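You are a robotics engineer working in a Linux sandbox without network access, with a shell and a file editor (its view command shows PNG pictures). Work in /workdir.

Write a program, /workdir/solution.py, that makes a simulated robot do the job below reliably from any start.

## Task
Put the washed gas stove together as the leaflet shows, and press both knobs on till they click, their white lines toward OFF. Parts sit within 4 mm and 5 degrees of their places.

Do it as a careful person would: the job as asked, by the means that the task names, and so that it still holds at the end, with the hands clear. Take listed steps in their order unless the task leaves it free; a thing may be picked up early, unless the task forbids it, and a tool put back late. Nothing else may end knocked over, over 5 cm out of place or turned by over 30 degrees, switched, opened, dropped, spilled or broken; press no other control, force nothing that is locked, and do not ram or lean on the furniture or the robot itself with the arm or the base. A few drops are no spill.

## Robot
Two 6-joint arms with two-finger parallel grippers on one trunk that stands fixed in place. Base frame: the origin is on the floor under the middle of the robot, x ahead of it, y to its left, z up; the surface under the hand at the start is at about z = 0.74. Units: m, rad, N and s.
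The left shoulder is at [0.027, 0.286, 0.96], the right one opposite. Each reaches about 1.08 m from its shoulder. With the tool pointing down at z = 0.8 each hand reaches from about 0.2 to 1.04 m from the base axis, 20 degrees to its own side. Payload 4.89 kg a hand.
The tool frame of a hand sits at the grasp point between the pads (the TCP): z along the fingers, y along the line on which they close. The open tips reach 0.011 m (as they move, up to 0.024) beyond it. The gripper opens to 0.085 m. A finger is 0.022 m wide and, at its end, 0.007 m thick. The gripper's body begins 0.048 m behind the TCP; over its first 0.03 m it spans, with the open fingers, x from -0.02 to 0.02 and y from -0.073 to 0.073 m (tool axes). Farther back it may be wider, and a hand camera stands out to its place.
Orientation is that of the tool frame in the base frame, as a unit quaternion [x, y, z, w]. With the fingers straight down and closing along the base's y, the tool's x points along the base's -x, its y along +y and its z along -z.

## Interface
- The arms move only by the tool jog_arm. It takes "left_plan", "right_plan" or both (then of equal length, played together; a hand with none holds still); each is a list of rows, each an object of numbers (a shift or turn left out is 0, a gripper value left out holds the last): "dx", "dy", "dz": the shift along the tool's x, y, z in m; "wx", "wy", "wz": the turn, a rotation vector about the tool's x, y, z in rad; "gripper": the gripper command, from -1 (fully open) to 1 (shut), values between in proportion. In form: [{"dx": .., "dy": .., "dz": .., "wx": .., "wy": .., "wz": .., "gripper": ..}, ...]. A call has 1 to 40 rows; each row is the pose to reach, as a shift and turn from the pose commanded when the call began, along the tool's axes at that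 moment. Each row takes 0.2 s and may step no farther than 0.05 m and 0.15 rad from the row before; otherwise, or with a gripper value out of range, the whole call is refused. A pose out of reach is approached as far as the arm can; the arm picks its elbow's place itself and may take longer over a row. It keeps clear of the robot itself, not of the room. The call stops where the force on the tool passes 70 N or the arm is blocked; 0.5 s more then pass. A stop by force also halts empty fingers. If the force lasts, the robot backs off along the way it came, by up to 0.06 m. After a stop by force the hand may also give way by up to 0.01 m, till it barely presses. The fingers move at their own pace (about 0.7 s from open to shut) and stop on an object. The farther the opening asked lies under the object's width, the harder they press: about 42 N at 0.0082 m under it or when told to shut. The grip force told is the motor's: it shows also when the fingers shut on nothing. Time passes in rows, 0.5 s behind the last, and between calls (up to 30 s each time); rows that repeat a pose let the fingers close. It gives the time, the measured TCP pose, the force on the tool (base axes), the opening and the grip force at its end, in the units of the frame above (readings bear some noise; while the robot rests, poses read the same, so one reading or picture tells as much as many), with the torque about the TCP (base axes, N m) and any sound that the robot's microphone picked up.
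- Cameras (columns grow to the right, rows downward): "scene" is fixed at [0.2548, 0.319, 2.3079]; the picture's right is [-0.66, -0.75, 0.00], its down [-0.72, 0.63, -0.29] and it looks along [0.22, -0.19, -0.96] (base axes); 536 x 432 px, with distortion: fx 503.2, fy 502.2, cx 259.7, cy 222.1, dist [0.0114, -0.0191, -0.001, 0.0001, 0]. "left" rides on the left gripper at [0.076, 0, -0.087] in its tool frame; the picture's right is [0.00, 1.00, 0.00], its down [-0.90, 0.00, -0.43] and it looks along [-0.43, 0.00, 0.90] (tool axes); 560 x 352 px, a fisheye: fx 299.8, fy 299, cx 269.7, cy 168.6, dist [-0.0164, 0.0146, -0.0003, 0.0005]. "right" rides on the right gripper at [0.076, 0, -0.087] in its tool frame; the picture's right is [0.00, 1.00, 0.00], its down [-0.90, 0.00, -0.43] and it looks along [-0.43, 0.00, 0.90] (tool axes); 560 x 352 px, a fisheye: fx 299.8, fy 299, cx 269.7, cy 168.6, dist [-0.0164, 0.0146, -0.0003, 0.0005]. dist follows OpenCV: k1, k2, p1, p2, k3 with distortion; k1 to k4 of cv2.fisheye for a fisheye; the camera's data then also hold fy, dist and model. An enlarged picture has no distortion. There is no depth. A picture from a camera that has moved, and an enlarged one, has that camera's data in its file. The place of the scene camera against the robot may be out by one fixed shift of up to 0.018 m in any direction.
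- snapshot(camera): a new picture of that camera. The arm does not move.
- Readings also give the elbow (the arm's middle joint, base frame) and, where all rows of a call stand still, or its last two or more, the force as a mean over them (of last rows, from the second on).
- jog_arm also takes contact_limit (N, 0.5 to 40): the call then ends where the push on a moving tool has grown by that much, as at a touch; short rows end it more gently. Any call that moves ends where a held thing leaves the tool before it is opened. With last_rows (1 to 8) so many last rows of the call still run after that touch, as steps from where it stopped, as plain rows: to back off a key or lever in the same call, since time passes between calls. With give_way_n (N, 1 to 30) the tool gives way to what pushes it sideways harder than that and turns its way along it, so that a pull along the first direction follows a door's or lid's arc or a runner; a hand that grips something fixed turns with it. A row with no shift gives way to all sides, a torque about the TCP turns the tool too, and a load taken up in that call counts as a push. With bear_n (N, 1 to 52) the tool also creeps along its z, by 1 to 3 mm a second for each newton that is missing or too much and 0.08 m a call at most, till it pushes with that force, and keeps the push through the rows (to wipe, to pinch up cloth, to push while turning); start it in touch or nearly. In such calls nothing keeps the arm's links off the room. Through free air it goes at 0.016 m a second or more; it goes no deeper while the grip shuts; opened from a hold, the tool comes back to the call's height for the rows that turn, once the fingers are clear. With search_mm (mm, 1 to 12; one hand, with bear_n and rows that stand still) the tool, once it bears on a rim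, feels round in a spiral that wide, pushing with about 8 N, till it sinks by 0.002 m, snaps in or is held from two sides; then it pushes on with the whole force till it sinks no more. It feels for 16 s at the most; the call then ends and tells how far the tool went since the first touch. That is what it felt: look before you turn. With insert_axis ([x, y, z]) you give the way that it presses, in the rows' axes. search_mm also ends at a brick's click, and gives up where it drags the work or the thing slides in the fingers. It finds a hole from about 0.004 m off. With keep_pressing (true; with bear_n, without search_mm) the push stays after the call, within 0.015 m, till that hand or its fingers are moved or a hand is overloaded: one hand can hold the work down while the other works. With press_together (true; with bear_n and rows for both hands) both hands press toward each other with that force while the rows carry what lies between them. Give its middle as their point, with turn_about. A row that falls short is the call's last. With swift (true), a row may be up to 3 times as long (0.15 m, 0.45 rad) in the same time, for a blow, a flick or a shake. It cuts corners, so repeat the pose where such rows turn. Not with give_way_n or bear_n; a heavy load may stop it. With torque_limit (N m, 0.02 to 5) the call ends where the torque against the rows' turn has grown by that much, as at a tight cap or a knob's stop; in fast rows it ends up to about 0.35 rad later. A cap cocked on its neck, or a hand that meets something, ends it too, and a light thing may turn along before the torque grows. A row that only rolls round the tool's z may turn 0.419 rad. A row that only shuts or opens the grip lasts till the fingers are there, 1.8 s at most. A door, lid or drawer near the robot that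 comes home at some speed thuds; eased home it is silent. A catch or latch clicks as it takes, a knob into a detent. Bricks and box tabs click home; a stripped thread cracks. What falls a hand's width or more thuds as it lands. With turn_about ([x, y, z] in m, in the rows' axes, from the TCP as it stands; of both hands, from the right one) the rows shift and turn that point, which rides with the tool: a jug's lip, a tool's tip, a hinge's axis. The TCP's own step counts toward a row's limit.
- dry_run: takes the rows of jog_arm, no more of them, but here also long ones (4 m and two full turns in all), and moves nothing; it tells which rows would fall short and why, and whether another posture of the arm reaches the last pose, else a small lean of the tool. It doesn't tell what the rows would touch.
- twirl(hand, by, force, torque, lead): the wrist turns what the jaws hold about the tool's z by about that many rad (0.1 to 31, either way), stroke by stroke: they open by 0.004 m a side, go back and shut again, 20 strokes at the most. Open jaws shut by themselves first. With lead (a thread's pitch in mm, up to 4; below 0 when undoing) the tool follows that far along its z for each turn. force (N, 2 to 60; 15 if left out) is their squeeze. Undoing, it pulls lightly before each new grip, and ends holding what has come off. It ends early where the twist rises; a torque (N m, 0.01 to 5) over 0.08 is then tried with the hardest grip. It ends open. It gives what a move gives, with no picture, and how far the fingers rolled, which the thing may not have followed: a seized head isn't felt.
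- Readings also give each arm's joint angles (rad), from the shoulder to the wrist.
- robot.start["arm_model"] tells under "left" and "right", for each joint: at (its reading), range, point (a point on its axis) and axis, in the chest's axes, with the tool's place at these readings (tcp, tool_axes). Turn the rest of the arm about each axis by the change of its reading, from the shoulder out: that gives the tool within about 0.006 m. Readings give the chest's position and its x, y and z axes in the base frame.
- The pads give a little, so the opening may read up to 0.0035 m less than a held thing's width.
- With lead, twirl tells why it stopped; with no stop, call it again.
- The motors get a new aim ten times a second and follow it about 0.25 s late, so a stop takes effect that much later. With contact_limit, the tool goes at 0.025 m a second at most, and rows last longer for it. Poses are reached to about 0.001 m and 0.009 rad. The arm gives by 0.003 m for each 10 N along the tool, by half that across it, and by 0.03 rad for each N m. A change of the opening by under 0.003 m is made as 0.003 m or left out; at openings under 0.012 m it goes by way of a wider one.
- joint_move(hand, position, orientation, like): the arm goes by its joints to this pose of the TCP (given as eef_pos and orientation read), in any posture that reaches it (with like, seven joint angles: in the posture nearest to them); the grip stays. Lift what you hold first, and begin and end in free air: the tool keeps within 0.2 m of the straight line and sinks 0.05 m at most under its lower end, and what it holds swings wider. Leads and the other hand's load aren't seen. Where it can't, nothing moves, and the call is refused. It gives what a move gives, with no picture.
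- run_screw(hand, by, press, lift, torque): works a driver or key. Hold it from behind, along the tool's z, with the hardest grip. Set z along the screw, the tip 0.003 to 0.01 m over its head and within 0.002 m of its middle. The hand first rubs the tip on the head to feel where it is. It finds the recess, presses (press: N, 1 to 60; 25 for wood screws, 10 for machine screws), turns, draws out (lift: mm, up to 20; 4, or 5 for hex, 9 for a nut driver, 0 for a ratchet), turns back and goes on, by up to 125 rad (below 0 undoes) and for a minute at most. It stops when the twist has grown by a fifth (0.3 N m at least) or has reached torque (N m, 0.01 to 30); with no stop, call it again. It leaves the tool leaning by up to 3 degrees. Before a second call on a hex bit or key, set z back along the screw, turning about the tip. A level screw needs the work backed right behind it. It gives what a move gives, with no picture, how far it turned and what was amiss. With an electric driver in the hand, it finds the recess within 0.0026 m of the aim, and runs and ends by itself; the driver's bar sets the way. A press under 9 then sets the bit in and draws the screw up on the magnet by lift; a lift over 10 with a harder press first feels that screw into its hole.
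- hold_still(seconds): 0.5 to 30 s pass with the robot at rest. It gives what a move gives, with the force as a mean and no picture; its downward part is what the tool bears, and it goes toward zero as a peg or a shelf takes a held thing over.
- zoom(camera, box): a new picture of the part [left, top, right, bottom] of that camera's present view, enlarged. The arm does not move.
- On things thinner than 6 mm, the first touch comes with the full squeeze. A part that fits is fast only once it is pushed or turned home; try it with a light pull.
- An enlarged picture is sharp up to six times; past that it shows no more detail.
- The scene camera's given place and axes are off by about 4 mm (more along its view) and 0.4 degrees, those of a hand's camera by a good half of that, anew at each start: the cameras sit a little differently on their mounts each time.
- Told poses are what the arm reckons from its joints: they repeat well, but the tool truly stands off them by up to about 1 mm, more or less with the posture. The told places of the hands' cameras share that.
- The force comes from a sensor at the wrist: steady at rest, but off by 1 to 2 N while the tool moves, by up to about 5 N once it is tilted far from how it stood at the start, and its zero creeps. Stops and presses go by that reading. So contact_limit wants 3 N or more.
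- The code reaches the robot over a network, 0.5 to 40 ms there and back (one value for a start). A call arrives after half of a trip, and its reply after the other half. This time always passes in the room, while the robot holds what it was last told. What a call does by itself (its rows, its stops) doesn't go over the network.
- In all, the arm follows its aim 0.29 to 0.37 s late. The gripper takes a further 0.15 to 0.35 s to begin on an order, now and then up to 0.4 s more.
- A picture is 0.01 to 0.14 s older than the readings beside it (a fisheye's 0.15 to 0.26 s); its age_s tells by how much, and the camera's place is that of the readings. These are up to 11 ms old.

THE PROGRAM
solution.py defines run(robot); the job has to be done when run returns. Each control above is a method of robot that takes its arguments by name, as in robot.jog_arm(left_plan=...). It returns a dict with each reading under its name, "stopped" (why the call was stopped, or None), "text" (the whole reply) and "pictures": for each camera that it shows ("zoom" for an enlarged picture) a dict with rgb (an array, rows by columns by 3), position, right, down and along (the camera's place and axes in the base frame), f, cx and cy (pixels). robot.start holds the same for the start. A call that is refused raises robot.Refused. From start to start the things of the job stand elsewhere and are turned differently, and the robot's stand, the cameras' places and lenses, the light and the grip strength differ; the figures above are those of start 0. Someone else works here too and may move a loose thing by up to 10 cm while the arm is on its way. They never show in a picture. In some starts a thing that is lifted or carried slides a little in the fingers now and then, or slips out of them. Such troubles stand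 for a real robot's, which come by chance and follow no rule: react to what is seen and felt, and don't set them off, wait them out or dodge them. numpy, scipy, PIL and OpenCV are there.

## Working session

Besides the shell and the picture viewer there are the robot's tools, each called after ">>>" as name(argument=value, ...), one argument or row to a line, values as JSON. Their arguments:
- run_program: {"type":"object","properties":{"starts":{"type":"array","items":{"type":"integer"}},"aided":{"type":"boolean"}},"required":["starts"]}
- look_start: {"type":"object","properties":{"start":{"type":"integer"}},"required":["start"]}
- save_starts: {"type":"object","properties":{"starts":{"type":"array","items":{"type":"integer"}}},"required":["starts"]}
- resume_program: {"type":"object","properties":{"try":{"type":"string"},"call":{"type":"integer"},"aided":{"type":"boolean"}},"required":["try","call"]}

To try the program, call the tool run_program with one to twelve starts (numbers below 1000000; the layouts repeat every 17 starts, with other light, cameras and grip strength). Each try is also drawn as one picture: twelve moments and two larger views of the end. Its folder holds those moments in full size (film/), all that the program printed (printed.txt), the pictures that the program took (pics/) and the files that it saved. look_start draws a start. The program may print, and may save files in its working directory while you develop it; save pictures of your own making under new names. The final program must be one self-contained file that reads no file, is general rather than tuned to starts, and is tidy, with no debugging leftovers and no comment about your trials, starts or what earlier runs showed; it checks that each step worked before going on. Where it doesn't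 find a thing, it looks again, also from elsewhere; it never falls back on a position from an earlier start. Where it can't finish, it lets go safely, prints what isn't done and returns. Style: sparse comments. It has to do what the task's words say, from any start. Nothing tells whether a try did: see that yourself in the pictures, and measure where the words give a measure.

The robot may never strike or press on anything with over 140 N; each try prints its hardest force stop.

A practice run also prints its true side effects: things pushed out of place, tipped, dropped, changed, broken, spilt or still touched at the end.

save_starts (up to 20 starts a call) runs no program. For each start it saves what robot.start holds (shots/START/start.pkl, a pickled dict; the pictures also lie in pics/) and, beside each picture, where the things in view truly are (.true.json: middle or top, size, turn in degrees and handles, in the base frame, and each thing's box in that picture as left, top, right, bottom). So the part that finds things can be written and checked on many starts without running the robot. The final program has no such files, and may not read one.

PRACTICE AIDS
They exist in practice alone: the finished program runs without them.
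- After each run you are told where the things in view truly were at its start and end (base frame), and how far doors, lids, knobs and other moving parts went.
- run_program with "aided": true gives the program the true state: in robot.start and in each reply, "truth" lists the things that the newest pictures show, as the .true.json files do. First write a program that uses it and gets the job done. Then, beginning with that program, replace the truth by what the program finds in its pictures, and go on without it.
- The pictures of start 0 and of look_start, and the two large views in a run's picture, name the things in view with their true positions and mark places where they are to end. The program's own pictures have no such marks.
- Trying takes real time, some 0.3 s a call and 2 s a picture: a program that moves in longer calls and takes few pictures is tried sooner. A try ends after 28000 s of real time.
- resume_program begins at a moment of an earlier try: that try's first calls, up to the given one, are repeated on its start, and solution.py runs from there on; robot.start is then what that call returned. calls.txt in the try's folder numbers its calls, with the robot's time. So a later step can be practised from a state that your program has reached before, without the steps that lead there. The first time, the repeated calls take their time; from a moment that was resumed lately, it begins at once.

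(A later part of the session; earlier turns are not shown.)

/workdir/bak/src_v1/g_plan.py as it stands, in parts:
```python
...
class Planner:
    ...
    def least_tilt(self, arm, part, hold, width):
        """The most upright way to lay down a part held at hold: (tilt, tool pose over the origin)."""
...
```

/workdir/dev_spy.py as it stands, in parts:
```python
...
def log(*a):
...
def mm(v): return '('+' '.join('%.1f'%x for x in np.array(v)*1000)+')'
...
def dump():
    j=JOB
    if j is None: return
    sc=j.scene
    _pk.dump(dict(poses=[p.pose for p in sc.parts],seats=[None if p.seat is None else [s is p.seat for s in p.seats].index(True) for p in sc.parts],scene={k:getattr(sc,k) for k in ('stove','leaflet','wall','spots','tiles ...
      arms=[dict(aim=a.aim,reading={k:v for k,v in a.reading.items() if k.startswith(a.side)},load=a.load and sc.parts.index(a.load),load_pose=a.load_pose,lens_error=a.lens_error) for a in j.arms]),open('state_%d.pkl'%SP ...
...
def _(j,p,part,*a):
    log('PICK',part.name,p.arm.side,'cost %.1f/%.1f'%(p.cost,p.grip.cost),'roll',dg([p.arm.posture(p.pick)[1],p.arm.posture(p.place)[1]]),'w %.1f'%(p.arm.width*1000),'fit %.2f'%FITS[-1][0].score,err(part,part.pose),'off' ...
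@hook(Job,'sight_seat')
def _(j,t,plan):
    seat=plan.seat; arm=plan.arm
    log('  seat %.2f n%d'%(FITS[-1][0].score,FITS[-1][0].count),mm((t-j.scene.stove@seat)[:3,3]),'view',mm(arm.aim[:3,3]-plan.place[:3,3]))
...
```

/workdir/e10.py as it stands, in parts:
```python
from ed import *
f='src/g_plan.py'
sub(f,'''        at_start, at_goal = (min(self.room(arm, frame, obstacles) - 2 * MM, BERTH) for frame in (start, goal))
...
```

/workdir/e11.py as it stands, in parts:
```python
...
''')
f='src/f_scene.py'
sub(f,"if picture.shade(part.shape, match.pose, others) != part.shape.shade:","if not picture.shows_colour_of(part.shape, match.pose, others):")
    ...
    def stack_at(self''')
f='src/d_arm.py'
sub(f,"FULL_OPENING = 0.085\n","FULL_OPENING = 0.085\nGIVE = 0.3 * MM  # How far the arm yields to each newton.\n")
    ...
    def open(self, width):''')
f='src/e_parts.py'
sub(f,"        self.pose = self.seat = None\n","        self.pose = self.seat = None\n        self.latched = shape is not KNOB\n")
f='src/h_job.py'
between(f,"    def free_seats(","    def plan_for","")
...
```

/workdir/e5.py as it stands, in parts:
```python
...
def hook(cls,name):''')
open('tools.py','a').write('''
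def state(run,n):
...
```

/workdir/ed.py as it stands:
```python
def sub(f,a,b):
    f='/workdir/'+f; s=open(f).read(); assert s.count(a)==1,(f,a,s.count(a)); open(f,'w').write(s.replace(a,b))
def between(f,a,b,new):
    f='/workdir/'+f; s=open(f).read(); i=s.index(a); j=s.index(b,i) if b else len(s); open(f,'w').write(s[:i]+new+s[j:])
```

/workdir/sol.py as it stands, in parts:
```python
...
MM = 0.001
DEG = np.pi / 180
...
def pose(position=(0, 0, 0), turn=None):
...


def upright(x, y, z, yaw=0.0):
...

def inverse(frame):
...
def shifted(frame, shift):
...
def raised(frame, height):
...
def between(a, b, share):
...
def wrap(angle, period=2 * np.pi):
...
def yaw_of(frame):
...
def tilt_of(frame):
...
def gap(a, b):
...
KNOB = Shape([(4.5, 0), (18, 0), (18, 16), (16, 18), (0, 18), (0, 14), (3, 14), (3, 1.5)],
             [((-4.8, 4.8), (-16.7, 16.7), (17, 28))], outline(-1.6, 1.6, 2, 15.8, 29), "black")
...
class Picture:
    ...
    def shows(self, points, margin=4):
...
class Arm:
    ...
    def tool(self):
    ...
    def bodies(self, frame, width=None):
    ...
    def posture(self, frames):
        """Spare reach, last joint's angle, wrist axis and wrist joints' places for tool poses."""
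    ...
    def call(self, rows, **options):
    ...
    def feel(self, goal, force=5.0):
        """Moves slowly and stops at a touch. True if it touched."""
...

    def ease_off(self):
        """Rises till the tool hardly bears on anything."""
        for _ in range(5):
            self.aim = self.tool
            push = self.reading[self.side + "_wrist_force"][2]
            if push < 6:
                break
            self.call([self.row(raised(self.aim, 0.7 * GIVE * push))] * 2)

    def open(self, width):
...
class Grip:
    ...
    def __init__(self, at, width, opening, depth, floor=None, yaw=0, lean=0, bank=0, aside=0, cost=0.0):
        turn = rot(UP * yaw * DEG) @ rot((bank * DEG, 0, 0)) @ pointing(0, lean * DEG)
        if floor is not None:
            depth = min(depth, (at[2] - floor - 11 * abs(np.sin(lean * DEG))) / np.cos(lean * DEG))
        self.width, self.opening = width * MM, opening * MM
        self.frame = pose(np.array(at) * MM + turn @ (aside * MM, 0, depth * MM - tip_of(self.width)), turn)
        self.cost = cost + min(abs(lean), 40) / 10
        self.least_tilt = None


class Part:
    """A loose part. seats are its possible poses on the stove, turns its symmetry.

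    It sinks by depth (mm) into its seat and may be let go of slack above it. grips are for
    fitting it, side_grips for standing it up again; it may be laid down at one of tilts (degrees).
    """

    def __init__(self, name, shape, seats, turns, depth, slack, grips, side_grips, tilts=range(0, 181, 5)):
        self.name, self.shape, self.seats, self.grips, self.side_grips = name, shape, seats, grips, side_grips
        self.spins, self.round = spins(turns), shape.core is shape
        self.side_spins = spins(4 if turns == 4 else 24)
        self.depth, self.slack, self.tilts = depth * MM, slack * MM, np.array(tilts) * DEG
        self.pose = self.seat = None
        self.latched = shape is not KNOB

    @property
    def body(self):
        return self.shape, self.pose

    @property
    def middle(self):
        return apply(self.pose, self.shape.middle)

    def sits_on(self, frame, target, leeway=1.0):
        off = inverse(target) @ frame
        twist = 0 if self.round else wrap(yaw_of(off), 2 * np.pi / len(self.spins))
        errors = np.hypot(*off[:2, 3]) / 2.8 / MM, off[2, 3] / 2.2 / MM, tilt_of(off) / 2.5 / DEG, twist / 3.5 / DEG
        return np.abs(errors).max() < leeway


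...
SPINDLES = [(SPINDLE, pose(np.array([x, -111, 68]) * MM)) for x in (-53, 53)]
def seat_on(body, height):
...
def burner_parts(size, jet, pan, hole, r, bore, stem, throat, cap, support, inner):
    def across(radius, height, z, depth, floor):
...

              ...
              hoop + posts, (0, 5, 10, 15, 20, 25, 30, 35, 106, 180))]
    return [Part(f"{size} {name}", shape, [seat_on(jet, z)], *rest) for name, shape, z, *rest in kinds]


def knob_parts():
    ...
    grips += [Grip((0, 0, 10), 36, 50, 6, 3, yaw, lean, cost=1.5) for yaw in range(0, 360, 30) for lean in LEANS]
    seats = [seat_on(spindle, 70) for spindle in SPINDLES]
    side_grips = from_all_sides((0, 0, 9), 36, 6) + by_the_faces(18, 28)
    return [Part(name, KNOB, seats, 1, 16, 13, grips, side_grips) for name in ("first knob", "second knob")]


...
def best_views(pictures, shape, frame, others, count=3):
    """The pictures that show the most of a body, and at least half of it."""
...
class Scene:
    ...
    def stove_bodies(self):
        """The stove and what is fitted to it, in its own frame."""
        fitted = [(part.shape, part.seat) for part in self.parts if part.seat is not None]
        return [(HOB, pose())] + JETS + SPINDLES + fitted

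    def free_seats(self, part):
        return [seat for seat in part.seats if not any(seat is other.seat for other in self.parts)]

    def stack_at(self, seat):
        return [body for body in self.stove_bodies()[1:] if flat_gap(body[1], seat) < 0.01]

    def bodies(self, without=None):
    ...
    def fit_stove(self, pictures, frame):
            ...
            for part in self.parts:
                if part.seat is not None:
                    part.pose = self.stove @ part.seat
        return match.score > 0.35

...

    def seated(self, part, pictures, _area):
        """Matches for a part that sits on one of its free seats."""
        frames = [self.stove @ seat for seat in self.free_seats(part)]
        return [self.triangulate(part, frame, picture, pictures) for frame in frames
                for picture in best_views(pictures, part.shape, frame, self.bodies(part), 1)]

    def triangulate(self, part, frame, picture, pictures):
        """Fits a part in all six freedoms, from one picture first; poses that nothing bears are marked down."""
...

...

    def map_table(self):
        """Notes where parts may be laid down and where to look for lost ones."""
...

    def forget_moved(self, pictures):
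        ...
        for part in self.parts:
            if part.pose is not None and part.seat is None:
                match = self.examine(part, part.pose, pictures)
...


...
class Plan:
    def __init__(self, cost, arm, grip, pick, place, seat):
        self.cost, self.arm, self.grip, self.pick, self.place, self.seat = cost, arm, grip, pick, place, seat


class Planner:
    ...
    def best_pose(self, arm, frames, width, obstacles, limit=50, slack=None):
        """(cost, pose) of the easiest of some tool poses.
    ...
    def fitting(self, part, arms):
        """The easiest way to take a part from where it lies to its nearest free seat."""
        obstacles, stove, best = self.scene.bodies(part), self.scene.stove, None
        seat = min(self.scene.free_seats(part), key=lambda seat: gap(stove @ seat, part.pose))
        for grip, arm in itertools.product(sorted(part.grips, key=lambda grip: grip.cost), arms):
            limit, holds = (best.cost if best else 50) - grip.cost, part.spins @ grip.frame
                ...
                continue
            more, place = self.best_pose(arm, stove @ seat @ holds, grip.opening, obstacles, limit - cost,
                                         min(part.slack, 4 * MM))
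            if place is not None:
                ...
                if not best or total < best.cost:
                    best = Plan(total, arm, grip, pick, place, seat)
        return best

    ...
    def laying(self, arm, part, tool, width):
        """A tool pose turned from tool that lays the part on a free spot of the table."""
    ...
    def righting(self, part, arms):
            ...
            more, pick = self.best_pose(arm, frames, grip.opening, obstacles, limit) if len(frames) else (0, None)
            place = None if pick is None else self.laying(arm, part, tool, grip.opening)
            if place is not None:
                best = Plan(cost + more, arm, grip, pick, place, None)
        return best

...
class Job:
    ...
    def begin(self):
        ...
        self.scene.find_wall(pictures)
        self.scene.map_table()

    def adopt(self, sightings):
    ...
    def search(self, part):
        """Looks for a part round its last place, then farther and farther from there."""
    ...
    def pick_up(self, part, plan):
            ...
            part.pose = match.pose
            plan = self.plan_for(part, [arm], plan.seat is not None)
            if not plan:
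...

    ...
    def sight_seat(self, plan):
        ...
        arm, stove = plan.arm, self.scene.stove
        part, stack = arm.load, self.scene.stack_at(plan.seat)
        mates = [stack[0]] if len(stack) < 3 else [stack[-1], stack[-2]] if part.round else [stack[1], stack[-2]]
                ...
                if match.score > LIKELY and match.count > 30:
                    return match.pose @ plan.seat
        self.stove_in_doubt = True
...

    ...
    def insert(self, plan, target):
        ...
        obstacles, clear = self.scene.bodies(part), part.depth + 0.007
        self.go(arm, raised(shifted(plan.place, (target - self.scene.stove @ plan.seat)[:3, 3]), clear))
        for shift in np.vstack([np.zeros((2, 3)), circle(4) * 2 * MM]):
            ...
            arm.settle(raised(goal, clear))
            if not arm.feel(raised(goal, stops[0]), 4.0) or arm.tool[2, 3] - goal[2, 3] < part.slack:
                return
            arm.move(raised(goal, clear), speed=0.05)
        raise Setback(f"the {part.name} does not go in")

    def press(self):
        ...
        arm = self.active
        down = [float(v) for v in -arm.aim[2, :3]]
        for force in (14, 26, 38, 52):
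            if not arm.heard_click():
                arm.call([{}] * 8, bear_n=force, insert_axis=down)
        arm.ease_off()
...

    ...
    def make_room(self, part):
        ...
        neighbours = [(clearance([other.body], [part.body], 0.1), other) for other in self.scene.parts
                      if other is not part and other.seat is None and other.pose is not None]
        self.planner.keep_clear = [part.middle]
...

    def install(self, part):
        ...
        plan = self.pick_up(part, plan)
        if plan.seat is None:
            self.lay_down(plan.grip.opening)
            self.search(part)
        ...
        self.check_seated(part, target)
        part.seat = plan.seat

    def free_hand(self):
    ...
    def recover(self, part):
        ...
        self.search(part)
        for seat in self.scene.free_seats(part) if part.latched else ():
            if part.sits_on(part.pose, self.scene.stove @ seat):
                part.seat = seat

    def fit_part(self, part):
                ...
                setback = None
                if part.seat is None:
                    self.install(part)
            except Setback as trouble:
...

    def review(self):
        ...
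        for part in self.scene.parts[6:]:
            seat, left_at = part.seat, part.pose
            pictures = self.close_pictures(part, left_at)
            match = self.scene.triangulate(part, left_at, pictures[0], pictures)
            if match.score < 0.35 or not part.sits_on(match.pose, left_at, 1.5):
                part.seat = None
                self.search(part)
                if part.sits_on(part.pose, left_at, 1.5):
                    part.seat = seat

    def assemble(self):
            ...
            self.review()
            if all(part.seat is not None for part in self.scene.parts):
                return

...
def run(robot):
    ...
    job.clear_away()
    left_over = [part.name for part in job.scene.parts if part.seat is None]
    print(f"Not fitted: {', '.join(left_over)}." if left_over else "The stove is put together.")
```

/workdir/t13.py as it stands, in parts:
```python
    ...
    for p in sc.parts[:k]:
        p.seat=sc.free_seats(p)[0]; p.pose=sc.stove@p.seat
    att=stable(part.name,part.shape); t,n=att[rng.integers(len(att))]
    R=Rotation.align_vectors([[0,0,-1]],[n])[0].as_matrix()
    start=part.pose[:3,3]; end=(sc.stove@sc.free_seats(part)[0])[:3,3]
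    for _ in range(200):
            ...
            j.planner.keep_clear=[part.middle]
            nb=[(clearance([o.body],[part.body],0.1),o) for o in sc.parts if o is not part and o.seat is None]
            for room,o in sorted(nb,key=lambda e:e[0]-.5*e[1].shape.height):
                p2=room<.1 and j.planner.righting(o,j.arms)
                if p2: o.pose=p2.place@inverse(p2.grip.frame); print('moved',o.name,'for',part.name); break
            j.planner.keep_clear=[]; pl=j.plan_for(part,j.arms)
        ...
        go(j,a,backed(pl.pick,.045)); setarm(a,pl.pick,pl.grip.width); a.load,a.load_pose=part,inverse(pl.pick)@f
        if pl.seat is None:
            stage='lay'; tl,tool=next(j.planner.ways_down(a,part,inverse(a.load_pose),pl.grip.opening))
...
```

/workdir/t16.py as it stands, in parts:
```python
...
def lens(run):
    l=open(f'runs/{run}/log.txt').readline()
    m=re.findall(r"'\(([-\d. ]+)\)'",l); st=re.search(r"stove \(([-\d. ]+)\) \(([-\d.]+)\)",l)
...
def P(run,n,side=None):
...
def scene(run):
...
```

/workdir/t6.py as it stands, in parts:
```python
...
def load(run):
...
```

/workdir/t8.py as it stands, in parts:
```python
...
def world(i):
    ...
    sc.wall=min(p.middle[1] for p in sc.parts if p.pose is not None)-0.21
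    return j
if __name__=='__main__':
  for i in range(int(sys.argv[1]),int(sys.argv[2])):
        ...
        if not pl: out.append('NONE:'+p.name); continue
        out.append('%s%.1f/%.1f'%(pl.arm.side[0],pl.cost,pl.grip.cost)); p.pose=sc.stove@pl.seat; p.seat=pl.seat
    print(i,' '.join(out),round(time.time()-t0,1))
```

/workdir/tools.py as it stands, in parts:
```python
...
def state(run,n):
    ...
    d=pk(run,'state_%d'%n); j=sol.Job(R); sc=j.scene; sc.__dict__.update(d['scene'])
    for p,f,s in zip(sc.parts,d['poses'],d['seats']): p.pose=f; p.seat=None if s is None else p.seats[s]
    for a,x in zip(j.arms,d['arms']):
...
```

>>> resume_program(
  try="025_start211",
  call=114,
  aided=true,
)

```text
start 211: the program ran to its end; ended at 278 s after 2 calls; force stops 0; side effects: burner base small is still touched; picture: runs/026_start211/film.png
truly, at the start (base frame, m): gas stove middle [0.729, 0.09, 0.783], turned 1.0 degrees; large drip pan middle [0.548, 0.354, 0.748], turned 28.0 degrees; large burner base middle [0.65, 0.553, 0.753], turned -44.0 degrees; large flame ring middle [0.859, 0.601, 0.749], turned 20.0 degrees; large burner cap middle [0.742, 0.541, 0.748], turned 73.0 degrees; large pan support middle [0.904, 0.357, 0.771], turned 81.0 degrees; small drip pan middle [0.588, -0.447, 0.748], turned -80.0 degrees; small burner base middle [0.635, -0.597, 0.753], turned 116.0 degrees; small flame ring middle [0.661, -0.28, 0.749], turned -46.0 degrees; small burner cap middle [0.752, -0.406, 0.748], turned -29.0 degrees; small pan support middle [0.887, -0.283, 0.771], turned -71.0 degrees; stove knob middle [0.71, 0.318, 0.754], turned 30.0 degrees; stove knob middle [0.961, -0.459, 0.754], turned -60.0 degrees
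truly, at the end (base frame, m): gas stove middle [0.729, 0.09, 0.783], turned 1.0 degrees; large drip pan middle [0.612, 0.107, 0.816], turned -2.0 degrees; large burner base middle [0.611, 0.108, 0.825], turned -89.0 degrees; large flame ring middle [0.859, 0.601, 0.749], turned 20.0 degrees; large burner cap middle [0.742, 0.541, 0.748], turned 73.0 degrees; large pan support middle [0.904, 0.357, 0.771], turned 81.0 degrees; small drip pan middle [0.847, 0.111, 0.816], turned -64.0 degrees; small burner base middle [0.847, 0.11, 0.825], turned 177.0 degrees; small flame ring middle [0.661, -0.28, 0.749], turned -46.0 degrees; small burner cap middle [0.752, -0.406, 0.748], turned -29.0 degrees; small pan support middle [0.887, -0.283, 0.771], turned -71.0 degrees; stove knob middle [0.71, 0.318, 0.754], turned 30.0 degrees; stove knob middle [0.961, -0.459, 0.754], turned -60.0 degrees; leaflet middle [1.095, 0.028, 0.873], turned -94.0 degrees
[0.8454 0.109  0.8549] [-0.1, -0.6, -1.7] 273.3
time: 278.3
left_eef_pos: [0.4199, 0.4199, 1.0695]
left_orientation: [-0.001, 1.0, 0.001, 0.002]
left_wrist_force: [-0.4, -0.4, -0.6]
left_mean force: [-0.68, -0.54, -0.85]
left_ft_torque: [0.07, -0.1, -0.02]
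left_width: 0.0744
left_finger_force: 0.1
left_joint angles: [-0.38, -0.377, 0.0, 2.059, 1.686, 1.573, -0.379]
left_elbow: [-0.0831, 0.355, 1.355]
right_eef_pos: [0.8445, 0.108, 0.8438]
right_orientation: [-0.266, 0.953, 0.039, 0.14]
right_wrist_force: [0.4, 0.1, -0.4]
right_mean force: [-1.76, -1.72, 5.17]
right_ft_torque: [0.1, -0.04, -0.02]
right_width: 0.0456
right_finger_force: 42.4
right_joint angles: [0.443, 1.148, 0.0, 0.646, 2.084, 1.541, -0.098]
right_elbow: [0.4071, -0.248, 1
stopped in row 4 (right hand): it sank and bears again, or is held from two sides; the commanded pose is now the measured one [ -0.9  -1.  -11.1] [0.4, 0.1, -0.4] 278.3
[{'name': 'gas stove', 'centre': [0.729, 0.09, 0.783], 'size': [0.464, 0.297, 0.086], 'yaw': 1.0, 'tilt': 0, 'foot_top_z': [0.74, 0.826]}, {'name': 'small burner base', 'centre': [0.847, 0.11, 0.825], 'size': [0.046, 0.046, 0.026], 'yaw': 177.0, 'tilt': 0, 'foot_top_z': [0.812, 0.838]}]
```

```bash
cd /workdir; cat > e1.py <<'E'
from ed import *
sub('src/d_arm.py','''    def ease_off(self):''','''    def bear_down(self, force, **options):
        self.call([{}] * 8, bear_n=force, insert_axis=[float(v) for v in -self.aim[2, :3]], **options)

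    def ease_off(self):''')
sub('src/h_job.py','''            if not arm.feel(raised(goal, stops[0]), 4.0) or arm.tool[2, 3] - goal[2, 3] < part.slack:
                return
''','''            touched, deep_enough = arm.feel(raised(goal, stops[0]), 4.0), goal[2, 3] + part.slack
            if touched and arm.tool[2, 3] > deep_enough and plan.grip.central:
                arm.bear_down(10, search_mm=3)
                arm.ease_off()
            if not touched or arm.tool[2, 3] < deep_enough:
                return
''')
sub('src/h_job.py','''        down = [float(v) for v in -arm.aim[2, :3]]
''','')
sub('src/h_job.py','arm.call([{}] * 8, bear_n=force, insert_axis=down)','arm.bear_down(force)')
sub('src/e_parts.py','''        self.least_tilt = None
''','''        self.central = np.hypot(*at[:2]) < 1  # Only then can the part be pushed without tipping in the fingers.
        self.least_tilt = None
''')
E
python3 e1.py; ./build.sh; sed -i 's/\.smooth/.rgb/g' t*.py; cat > dev_off.py <<'E'


_ss=Job.sight_seat; _org=np.random.default_rng(5)
def _off(j,plan):
    t=_ss(j,plan); a=_org.uniform(0,6.28); d=np.array([np.cos(a),np.sin(a),0])*OFF
    log('  OFFSET',mm(d)); j._true_target=t
    return shifted(t,d)
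Job.sight_seat=_off
_cs=Job.check_seated
Job.check_seated=lambda j,part,target:_cs(j,part,j._true_target)
E
(cat sol.py dev_spy.py dev_off.py; echo "OFF=0.002") > solution.py; python3 -c "import solution"
```

```text
(no output)
```

>>> run_program(
  starts=[204,205,212,213],
  aided=true,
)

```text
start 204: the program ran to its end; ended at 708 s after 358 calls; force stops 0; side effects: none; picture: runs/027_start204/film.png
truly, at the start (base frame, m): gas stove middle [0.667, 0.026, 0.783], turned -87.0 degrees; large drip pan middle [0.592, 0.352, 0.748], turned -90.0 degrees; large burner base middle [0.541, 0.496, 0.753], turned -100.0 degrees; large flame ring middle [0.761, 0.599, 0.749], turned -50.0 degrees; large burner cap middle [0.989, 0.478, 0.748], turned 75.0 degrees; large pan support middle [0.788, 0.369, 0.771], turned -101.0 degrees; small drip pan middle [0.605, -0.349, 0.748], turned -163.0 degrees; small burner base middle [0.631, -0.543, 0.753], turned 177.0 degrees; small flame ring middle [0.769, -0.471, 0.749], turned 113.0 degrees; small burner cap middle [0.502, -0.481, 0.748], turned -47.0 degrees; small pan support middle [0.8, -0.358, 0.771], turned -92.0 degrees; stove knob middle [0.887, 0.617, 0.754], turned -29.0 degrees; stove knob middle [0.943, -0.348, 0.754], turned 105.0 degrees
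truly, at the end (base frame, m): gas stove middle [0.667, 0.026, 0.783], turned -87.0 degrees; large drip pan middle [0.681, 0.144, 0.816], turned -101.0 degrees; large burner base middle [0.68, 0.146, 0.825], turned -147.0 degrees; large flame ring middle [0.68, 0.147, 0.84], turned -92.0 degrees; large burner cap middle [0.679, 0.147, 0.85], turned 46.0 degrees; large pan support middle [0.683, 0.144, 0.84], turned -177.0 degrees; small drip pan middle [0.691, -0.092, 0.816], turned -146.0 degrees; small burner base middle [0.692, -0.091, 0.825], turned -138.0 degrees; small flame ring middle [0.692, -0.091, 0.84], turned 150.0 degrees; small burner cap middle [0.693, -0.091, 0.85], turned 1.0 degrees; small pan support middle [0.693, -0.091, 0.84], turned 3.0 degrees; stove knob middle [0.555, 0.073, 0.825], turned -88.0 degrees; stove knob middle [0.56, -0.031, 0.825], turned -88.0 degrees
The stove is put together.

start 205: the program ran to its end; ended at 658 s after 329 calls; force stops 0; side effects: none; picture: runs/027_start205/film.png
truly, at the start (base frame, m): gas stove middle [0.734, -0.068, 0.783], turned -176.0 degrees; large drip pan middle [0.589, 0.332, 0.748], turned -110.0 degrees; large burner base middle [0.562, 0.523, 0.753], turned 177.0 degrees; large flame ring middle [0.755, 0.341, 0.749], turned 149.0 degrees; large burner cap middle [0.838, 0.453, 0.748], turned 149.0 degrees; large pan support middle [0.895, 0.319, 0.771], turned -89.0 degrees; small drip pan middle [0.563, -0.34, 0.748], turned 82.0 degrees; small burner base middle [0.766, -0.395, 0.753], turned 117.0 degrees; small flame ring middle [0.548, -0.602, 0.749], turned 66.0 degrees; small burner cap middle [0.67, -0.272, 0.748], turned -10.0 degrees;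 small pan support middle [0.926, -0.365, 0.771], turned 103.0 degrees; stove knob middle [0.796, 0.553, 0.754], turned -22.0 degrees; stove knob middle [0.844, -0.559, 0.754], turned 45.0 degrees
truly, at the end (base frame, m): gas stove middle [0.734, -0.068, 0.783], turned -176.0 degrees; large drip pan middle [0.854, -0.079, 0.816], turned 179.0 degrees; large burner base middle [0.853, -0.078, 0.825], turned 127.0 degrees; large flame ring middle [0.853, -0.078, 0.84], turned 127.0 degrees; large burner cap middle [0.852, -0.078, 0.85], turned 140.0 degrees; large pan support middle [0.856, -0.078, 0.84], turned -176.0 degrees; small drip pan middle [0.618, -0.094, 0.816], turned 102.0 degrees; small burner base middle [0.617, -0.093, 0.825], turned 151.0 degrees; small flame ring middle [0.618, -0.093, 0.84], turned 115.0 degrees; small burner cap middle [0.618, -0.092, 0.85], turned -37.0 degrees; small pan support middle [0.62, -0.094, 0.84], turned -176.0 degrees; stove knob middle [0.675, 0.038, 0.825], turned -177.0 degrees; stove knob middle [0.778, 0.045, 0.825], turned -176.0 degrees
The stove is put together.

start 212: the program ran to its end; ended at 770 s after 376 calls; force stops 0; side effects: none; picture: runs/027_start212/film.png
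truly, at the start (base frame, m): gas stove middle [0.645, 0.009, 0.783], turned -88.0 degrees; large drip pan middle [0.533, 0.338, 0.748], turned 172.0 degrees; large burner base middle [0.524, 0.512, 0.753], turned 175.0 degrees; large flame ring middle [0.609, 0.495, 0.749], turned -107.0 degrees; large burner cap middle [0.634, 0.617, 0.748], turned 158.0 degrees; large pan support middle [0.843, 0.369, 0.771], turned -102.0 degrees; small drip pan middle [0.575, -0.359, 0.748], turned -84.0 degrees; small burner base middle [0.512, -0.466, 0.753], turned 171.0 degrees; small flame ring middle [0.933, -0.378, 0.749], turned 26.0 degrees; small burner cap middle [0.588, -0.488, 0.748], turned -155.0 degrees; small pan support middle [0.735, -0.353, 0.771], turned 71.0 degrees; stove knob middle [0.912, 0.57, 0.754], turned 1.0 degrees; stove knob middle [0.801, -0.494, 0.754], turned -57.0 degrees
truly, at the end (base frame, m): gas stove middle [0.645, 0.009, 0.783], turned -88.0 degrees; large drip pan middle [0.66, 0.127, 0.816], turned 158.0 degrees; large burner base middle [0.661, 0.128, 0.825], turned 132.0 degrees; large flame ring middle [0.661, 0.129, 0.84], turned -136.0 degrees; large burner cap middle [0.66, 0.13, 0.85], turned 114.0 degrees; large pan support middle [0.662, 0.127, 0.84], turned -178.0 degrees; small drip pan middle [0.668, -0.108, 0.816], turned -67.0 degrees; small burner base middle [0.666, -0.107, 0.825], turned -142.0 degrees; small flame ring middle [0.667, -0.106, 0.84], turned 12.0 degrees; small burner cap middle [0.667, -0.106, 0.85], turned -125.0 degrees; small pan support middle [0.667, -0.109, 0.84], turned 91.0 degrees; stove knob middle [0.534, 0.058, 0.825], turned -88.0 degrees; stove knob middle [0.537, -0.046, 0.825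], turned -89.0 degrees
The stove is put together.

start 213: the program ran to its end; ended at 643 s after 344 calls; force stops 0; side effects: none; picture: runs/027_start213/film.png
truly, at the start (base frame, m): gas stove middle [0.642, -0.04, 0.783], turned -90.0 degrees; large drip pan middle [0.522, 0.345, 0.748], turned -91.0 degrees; large burner base middle [0.521, 0.499, 0.753], turned -170.0 degrees; large flame ring middle [0.96, 0.454, 0.749], turned -42.0 degrees; large burner cap middle [0.922, 0.285, 0.748], turned 129.0 degrees; large pan support middle [0.721, 0.305, 0.771], turned -169.0 degrees; small drip pan middle [0.504, -0.375, 0.748], turned 47.0 degrees; small burner base middle [0.482, -0.536, 0.753], turned 2.0 degrees; small flame ring middle [0.722, -0.571, 0.749], turned -90.0 degrees; small burner cap middle [0.645, -0.317, 0.748], turned 126.0 degrees; small pan support middle [0.822, -0.444, 0.771], turned 9.0 degrees; stove knob middle [0.616, 0.558, 0.754], turned -3.0 degrees; stove knob middle [0.529, -0.612, 0.754], turned -29.0 degrees
truly, at the end (base frame, m): gas stove middle [0.642, -0.04, 0.783], turned -90.0 degrees; large drip pan middle [0.661, 0.077, 0.816], turned -119.0 degrees; large burner base middle [0.661, 0.078, 0.825], turned 143.0 degrees; large flame ring middle [0.66, 0.079, 0.84], turned -72.0 degrees; large burner cap middle [0.66, 0.079, 0.85], turned 114.0 degrees; large pan support middle [0.662, 0.077, 0.84], turned -180.0 degrees; small drip pan middle [0.66, -0.159, 0.816], turned 63.0 degrees; small burner base middle [0.66, -0.158, 0.825], turned 45.0 degrees; small flame ring middle [0.661, -0.157, 0.84], turned -45.0 degrees; small burner cap middle [0.662, -0.157, 0.85], turned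 -143.0 degrees; small pan support middle [0.663, -0.16, 0.84], turned 91.0 degrees; stove knob middle [0.532, 0.012, 0.825], turned -90.0 degrees; stove knob middle [0.532, -0.092, 0.825], turned -90.0 degrees
The stove is put together.
```

```bash
cd /workdir; for s in 204 205 212 213; do echo "== $s searches: $(grep -c 'it sank' runs/027_start$s/log.txt)"; grep -E "!!|FOUND|laid|END|STOP" runs/027_start$s/log.txt | grep -v "it sank" | cut -c1-150; done; ls runs/027_start204; grep -n "bear_down\|central" sol.py
```

```text
== 204 searches: 4
[90 p30 166s] !! pick_up Setback missed the large burner base lastfit 0.91
[100 p34 208s] FOUND large burner base (611.0 524.4 753.0) tilt 0 err(-1.0 -0.6 0.0) tilt 0.0/0
[348 p86 684s] FOUND small pan support (693.2 -91.0 840.1) tilt 0 err(0.2 -0.0 0.1) tilt 0.0/0 dyaw -0.5
[358 p90 708s] END cpu 118
== 205 searches: 1
[329 p79 658s] END cpu 57
== 212 searches: 3
[202 p52 370s] !! pick_up Setback missed the large pan support lastfit 0.83
[212 p56 413s] FOUND large pan support (893.7 298.2 771.3) tilt 0 err(-0.3 -0.8 0.3) tilt 0.0/0 dyaw -0.4
[257 p66 494s] !! check_seated Setback the small pan support does not sit right lastfit 0.79
[266 p70 537s] FOUND small pan support (670.4 -108.1 839.3) tilt 0 err(1.4 -0.1 -0.7) tilt 0.3/0 dyaw 0.6
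[361 p91 734s] FOUND large pan support (661.1 126.9 838.7) tilt 0 err(-0.9 -0.1 -1.3) tilt 0.3/0 dyaw -0.5
[376 p97 770s] END cpu 161
== 213 searches: 1
[93 p30 170s] !! pick_up Setback missed the large burner base lastfit 0.91
[103 p34 212s] FOUND large burner base (546.4 549.7 753.0) tilt 0 err(-0.6 -0.3 0.0) tilt 0.0/0
[344 p86 643s] END cpu 85
calls.txt
film
film.png
log.txt
pics
printed.txt
solution.py
state_90.pkl
810:    def bear_down(self, force, **options):
884:        self.central = np.hypot(*at[:2]) < 1  # Only then can the part be pushed without tipping in the fingers.
1702:            if touched and arm.tool[2, 3] > deep_enough and plan.grip.central:
1703:                arm.bear_down(10, search_mm=3)
1715:                arm.bear_down(force)
```

View /workdir/runs/027_start205/film.png

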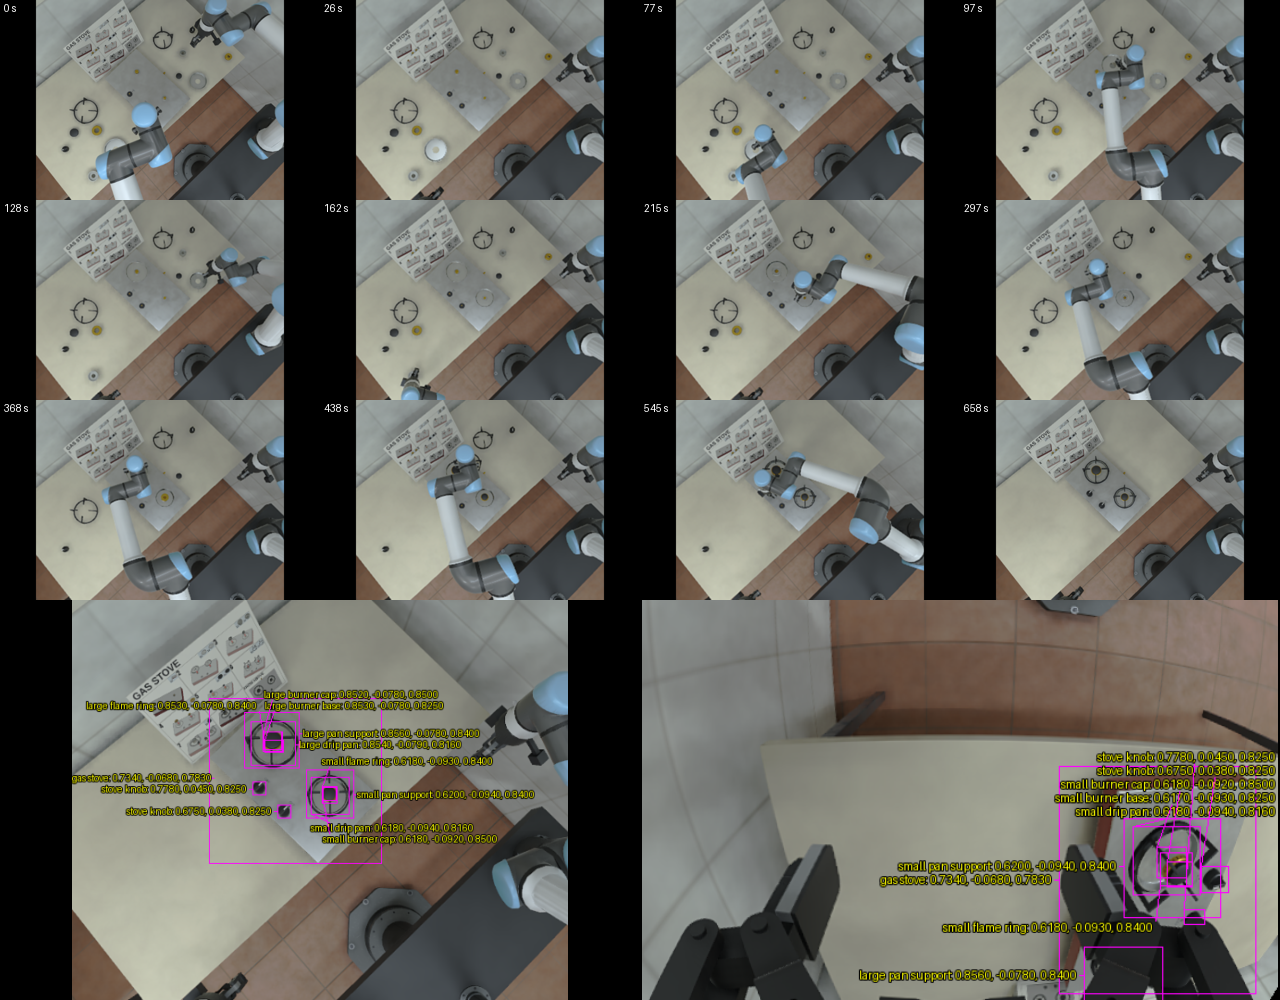

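```bash
cd /workdir; rm -rf bak/src_v3; cp -r src bak/src_v3; cat > e1.py <<'E'
from ed import *
import re
f='src/e_parts.py'
sub(f,'seats are its possible poses on the stove','seat is its pose in the stove\'s frame')
sub(f,'def __init__(self, name, shape, seats, turns','def __init__(self, name, shape, seat, turns')
sub(f,'self.name, self.shape, self.seats, self.grips, self.side_grips = name, shape, seats, grips','self.name, self.shape, self.seat, self.grips, self.side_grips = name, shape, seat, grips')
sub(f,'        self.pose = self.seat = None\n','        self.pose, self.fitted = None, False\n')
sub(f,'shape, [seat_on(jet, z)], *rest)','shape, seat_on(jet, z), *rest)')
sub(f,'    seats = [seat_on(spindle, 70) for spindle in SPINDLES]\n','')
sub(f,'''    return [Part(name, KNOB, seats, 1, 16, 13, grips, side_grips) for name in ("first knob", "second knob")]''',
'''    return [Part(f"{size} burner's knob", KNOB, seat_on(spindle, 70), 1, 16, 13, grips, side_grips)
            for size, spindle in zip(("large", "small"), SPINDLES)]''')
f='src/f_scene.py'
sub(f,'for part in self.parts if part.seat is not None]','for part in self.parts if part.fitted]')
between(f,'    def free_seats','    def stack_at','')
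sub(f,'''                if part.seat is not None:
''','''                if part.fitted:
''')
between(f,'    def seated(self','    def triangulate','''    def seated(self, part, pictures, _area):
        """Matches for a part that sits on its seat."""
        frame = self.stove @ part.seat
        return [self.triangulate(part, frame, picture, pictures)
                for picture in best_views(pictures, part.shape, frame, self.bodies(part), 1)]

''')
sub(f,'part.pose is not None and part.seat is None','part.pose is not None and not part.fitted')
sub(f,'''    def map_table(self):''','''    def pair_knobs(self):
        """Gives each knob to the burner among whose parts it lies."""
        large, small, one, other = self.parts[:2] + self.parts[-2:]
        if all(part.pose is not None for part in (large, small, one, other)):
            if (one.middle - other.middle) @ (large.middle - small.middle) < 0:
                one.pose, other.pose = other.pose, one.pose

    def map_table(self):''')
f='src/g_plan.py'
sub(f,'''    def __init__(self, cost, arm, grip, pick, place, seat):
        self.cost, self.arm, self.grip, self.pick, self.place, self.seat = cost, arm, grip, pick, place, seat
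''','''    """A way to move a part. place is the tool's pose at the seat; without it the part goes onto the table."""

    def __init__(self, cost, arm, grip, pick, place=None):
        self.cost, self.arm, self.grip, self.pick, self.place = cost, arm, grip, pick, place
''')
sub(f,'''to its nearest free seat."""
        obstacles, stove, best = self.scene.bodies(part), self.scene.stove, None
        seat = min(self.scene.free_seats(part), key=lambda seat: gap(stove @ seat, part.pose))
''','''to its seat."""
        obstacles, seat, best = self.scene.bodies(part), self.scene.stove @ part.seat, None
''')
sub(f,'''self.best_pose(arm, stove @ seat @ holds, grip.opening, obstacles, limit - cost,
                                         min(part.slack, 4 * MM))''','''self.best_pose(arm, seat @ holds, grip.opening, obstacles, limit - cost,
                                         min(part.slack, 4 * MM))''')
sub(f,'Plan(total, arm, grip, pick, place, seat)','Plan(total, arm, grip, pick, place)')
sub(f,'''            place = None if pick is None else self.laying(arm, part, tool, grip.opening)
            if place is not None:
                best = Plan(cost + more, arm, grip, pick, place, None)
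''','''            if pick is not None and self.laying(arm, part, tool, grip.opening) is not None:
                best = Plan(cost + more, arm, grip, pick)
''')
f='src/h_job.py'
sub(f,'''        self.scene.map_table()
''','''        self.scene.pair_knobs()
        self.scene.map_table()
''')
sub(f,'[arm], plan.seat is not None)','[arm], plan.place is not None)')
sub(f,'part, stack = arm.load, self.scene.stack_at(plan.seat)','part, stack = arm.load, self.scene.stack_at(arm.load.seat)')
sub(f,'return match.pose @ plan.seat','return match.pose @ part.seat')
sub(f,'self.scene.stove @ plan.seat)','self.scene.stove @ part.seat)')
sub(f,'other.seat is None and other.pose','not other.fitted and other.pose')
sub(f,'        if plan.seat is None:\n','        if plan.place is None:\n')
sub(f,'        part.seat = plan.seat\n','        part.fitted = True\n')
sub(f,'''        for seat in self.scene.free_seats(part) if part.latched else ():
            if part.sits_on(part.pose, self.scene.stove @ seat):
                part.seat = seat
''','''        part.fitted = part.latched and part.sits_on(part.pose, self.scene.stove @ part.seat)
''')
sub(f,'''                if part.seat is None:
                    self.install(part)''','''                if not part.fitted:
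                    self.install(part)''')
sub(f,'''            if part.seat is not None:
                return''','''            if part.fitted:
                return''')
sub(f,'            seat, left_at = part.seat, part.pose\n','            left_at = part.pose\n')
sub(f,'''                part.seat = None
                self.search(part)
                if part.sits_on(part.pose, left_at, 1.5):
                    part.seat = seat
''','''                part.fitted = False
                self.search(part)
                part.fitted = part.sits_on(part.pose, left_at, 1.5)
''')
sub(f,'''                if part.seat is None:
                    self.fit_part(part)''','''                if not part.fitted:
                    self.fit_part(part)''')
sub(f,'all(part.seat is not None for part','all(part.fitted for part')
sub(f,'if part.seat is None]','if not part.fitted]')
# dev tools
sub('dev_spy.py',"seats=[None if p.seat is None else [s is p.seat for s in p.seats].index(True) for p in sc.parts]","seats=[0 if p.fitted else None for p in sc.parts]")
sub('dev_spy.py',"p.arm.posture(p.place)[1]]","p.arm.posture(p.pick if p.place is None else p.place)[1]]")
sub('dev_spy.py',"seat=plan.seat; arm=plan.arm","arm=plan.arm; seat=arm.load.seat")
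sub('tools.py',"p.seat=None if s is None else p.seats[s]","p.fitted=s is not None")
sub('t8.py',"p.pose=sc.stove@pl.seat; p.seat=pl.seat","out[-1]+='!!'*(pl.place is None); p.pose=sc.stove@p.seat; p.fitted=True")
sub('t8.py',"    return j\n","    sc.pair_knobs()\n    return j\n")
s=open('t13.py').read()
s=s.replace("p.seat=sc.free_seats(p)[0]; p.pose","p.fitted=True; p.pose").replace("sc.free_seats(part)[0]","part.seat").replace("o.seat is None","not o.fitted").replace("pl.seat is None","pl.place is None").replace("o.pose=p2.place@inverse(p2.grip.frame)","o.pose=j.planner.laying(p2.arm,o,p2.grip.least_tilt[1],p2.grip.opening)@inverse(p2.grip.frame)")
open('t13.py','w').write(s)
E
python3 e1.py; ./build.sh; grep -n "\.seat\b\|seats" sol.py | cut -c1-150; (OMP_NUM_THREADS=1 python3 t8.py 0 9 & OMP_NUM_THREADS=1 python3 t8.py 9 17; wait) | awk '{print $1,$12,$13}' | sort -n | tr '\n' ';'; grep -B7 "FOUND small pan support" runs/027_start204/log.txt | cut -c1-150;  grep -A5 "PICK small pan support" runs/027_start204/log.txt | tail -1
```

```text
896:        self.name, self.shape, self.seat, self.grips, self.side_grips = name, shape, seat, grips, side_grips
1031:        fitted = [(part.shape, part.seat) for part in self.parts if part.fitted]
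1097:                    part.pose = self.stove @ part.seat
1168:        frame = self.stove @ part.seat
1310:        obstacles, seat, best = self.scene.bodies(part), self.scene.stove @ part.seat, None
1669:        part, stack = arm.load, self.scene.stack_at(arm.load.seat)
1679:                    return match.pose @ part.seat
1697:        self.go(arm, raised(shifted(plan.place, (target - self.scene.stove @ part.seat)[:3, 3]), clear))
1800:        part.fitted = part.latched and part.sits_on(part.pose, self.scene.stove @ part.seat)
0 l1.1/0.0 r2.0/0.0;1 l1.3/0.0 r1.3/0.0;2 l1.3/0.0 r1.8/0.0;3 l1.8/0.0 r0.6/0.0;4 l1.0/0.0 r1.0/0.0;5 l1.5/0.0 r1.7/0.0;6 l1.6/0.0 r0.9/0.0;7 l1.2/0.0 r1.8/0.0;8 l1.3/0.0 r1.0/0.0;9 l1.2/0.0 r1.4/0.0;10 l1.1/0.0 r1.1/0.0;11 l0.8/0.0 r0.6/0.0;12 l3.1/0.8 r1.0/0.0;13 l1.1/0.0 r1.7/0.0;14 l1.0/0.0 r1.5/0.0;15 l0.8/0.0 r0.9/0.0;16 l1.0/0.0 r3.0/2.3;[319 p74 604s]   check 0.76 n339 (0.4 0.0 -0.9) (-0.1 0.1 -0.5) err(-0.0 0.1 -1.9) tilt 0.1/0 dyaw 0.0
[330 p78 622s]   close (678.4 146.4 850.8) lcap 0.84 t0;
[335 p80 633s]   close (692.9 -90.4 851.4) scap 0.95 t1;
[340 p82 645s]   close (681.9 143.9 839.6) lsupport 0.74 t0;
[344 p84 651s]   cands 3 ['ssupport 0.79 (693.3 -91.1 839.6) t0', 'ssupport 0.78 (693.3 -91.1 839.6) t0'] cpu 111
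[348 p86 684s]   close (693.3 -91.1 839.6) ssupport 0.79 t0; ssupport 0.00 t125; ssupport 0.00 t152;
[348 p86 684s]   close (693.2 -91.0 840.1) ssupport 0.80 t0;
[348 p86 684s] FOUND small pan support (693.2 -91.0 840.1) tilt 0 err(0.2 -0.0 0.1) tilt 0.0/0 dyaw -0.5
[259 p65 496s]   inserted (0.4 -0.4 0.8)
```

```bash
cd /workdir; grep -A7 "PICK small pan support" runs/027_start204/log.txt | grep -E "check|close" | cut -c1-150; grep -A7 "PICK large pan support" runs/027_start212/log.txt | grep -E "check|close" | cut -c1-150; grep -B3 "FOUND large pan support (661" runs/027_start212/log.txt | cut -c1-150; grep -B4 "does not sit right" runs/027_start212/log.txt | cut -c1-150
cat > t23.py <<'E'
from tools import *
from sol import *
from t16 import *
for run,n,k,xy in (('027_start204',(81,82),9,(.693,-.091)),('027_start212',(86,87),8,(.662,.127)),('025_start215',(74,75),8,(.714,.209))):
  for n in ((n[0]-2,n[1]-2),n,(n[0]+2,n[1]+2)):
    sc=scene(run)
    for p in sc.parts: p.fitted=True; p.pose=sc.stove@p.seat
    part=sc.parts[k]; at=upright(*xy,part.pose[2,3],yaw_of(part.pose))
    best=None
    for side in ('left','right'):
        pics=[P(run,i,side) for i in n]
        if not pics[0].shows(part.middle): continue
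        m=sc.triangulate(part,at,pics[0],pics); o=inverse(at)@m.pose
        print(run,n,side,round(m.score,2),np.round(o[:3,3]*1000,1),round(tilt_of(o)/DEG,1),round(wrap(yaw_of(o),np.pi/2)/DEG,1))
E
OMP_NUM_THREADS=1 python3 t23.py
```

```text
[262 p66 500s]   check 0.85 n546 (2.2 0.2 0.5) (0.0 0.1 0.0) err(-0.2 0.9 -0.2) tilt 0.1/0 dyaw -0.5
[229 p60 448s]   check 0.88 n492 (1.1 0.6 -0.9) (-0.2 0.2 0.0) err(-0.9 0.2 -1.6) tilt 0.3/0 dyaw -0.5
[357 p89 702s]   cands 3 ['lsupport 0.79 (661.3 126.6 838.2) t0', 'lsupport 0.66 (661.4 126.6 837.9) t0'] cpu 152
[361 p91 734s]   close (661.3 126.6 838.2) lsupport 0.79 t0; lsupport 0.00 t163; lsupport 0.00 t154;
[361 p91 734s]   close (661.1 126.9 838.7) lsupport 0.78 t0;
[361 p91 734s] FOUND large pan support (661.1 126.9 838.7) tilt 0 err(-0.9 -0.1 -1.3) tilt 0.3/0 dyaw -0.5
[242 p62 474s]   OFFSET (2.0 -0.0 0.0)
[244 p63 477s]   load 0.81 n619 shift (0.3 -0.3 -1.0) turn (-0.1 -0.2 -0.2) err(0.3 -0.1 0.9) tilt 0.2/0 dyaw 0.6
[249 p63 483s]   feel True (0.4 0.3 2.9) [-0.2 -0.1 -1.9]
[249 p63 483s]   inserted (0.9 0.1 1.2)
[257 p66 494s] !! check_seated Setback the small pan support does not sit right lastfit 0.79Traceback (most recent call last):
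  File "/workdir/t23.py", line 6, in <module>
    sc=scene(run)
  File "/workdir/t16.py", line 21, in scene
    sc=Scene(); sc.stove=lens(run)[1]; return sc
                         ~~~~^^^^^
  File "/workdir/t16.py", line 7, in lens
    return {s:np.array(v.split(),float)*MM for s,v in zip(('left','right'),m)}, upright(*np.array(st[1].split(),float)*MM,TABLE,float(st[2])*DEG)
                                                                                                  ~~^^^
TypeError: 'NoneType' object is not subscriptable
```

```bash
cd /workdir; head -2 runs/027_start204/log.txt | cut -c1-200; sed -i "s/l=open(f'runs\/{run}\/log.txt').readline()/l=[x for x in open(f'runs\/{run}\/log.txt') if ' begin ' in x][0]/" t16.py; OMP_NUM_THREADS=1 python3 t23.py
```

```text
[39 p21 80s]   close (631.5 -542.7 753.0) sbase 0.82 t0;
[39 p21 80s] begin ['(0.5 2.4 -2.6)', '(-0.9 1.0 2.0)'] stove (666.9 26.2) (-87.5) leaf (1083.4 -48.1) wall -0.796 missing [] cpu 32
027_start204 (81, 82) left 0.71 [-0.4 -1.5  5.1] 0.1 -0.0
027_start204 (81, 82) right 0.72 [0.2 0.3 0.5] 0.1 -0.0
027_start204 (83, 84) left 0.78 [-0.5 -1.6  5. ] 0.1 0.1
027_start204 (83, 84) right 0.78 [0.2 0.3 0.3] 0.1 0.1
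027_start212 (86, 87) left 0.07 [ -2.3   5.4 -10. ] 1.6 0.7
027_start212 (86, 87) right 0.79 [ 1.  -3.9 -0. ] 0.3 0.0
027_start212 (88, 89) left 0.79 [ 0.5 -0.8 -1.1] 0.3 0.0
027_start212 (88, 89) right 0.67 [ 1.3 -3.7 -0.7] 0.3 0.0
025_start215 (72, 73) left 0.82 [-0.1  0.8  0.2] 0.2 -0.3
025_start215 (72, 73) right 0.72 [ 0.7  7.4 -2.8] 0.2 -0.3
025_start215 (74, 75) left 0.8 [0.1 0.5 0.1] 0.3 -0.3
025_start215 (74, 75) right 0.7 [ 1.   7.  -2.9] 0.3 -0.3
025_start215 (76, 77) left 0.0 [ -5.5   5.5 -18.4] 6.3 0.7
025_start215 (76, 77) right 0.0 [0.8 3.  3.5] 162.8 30.8
```

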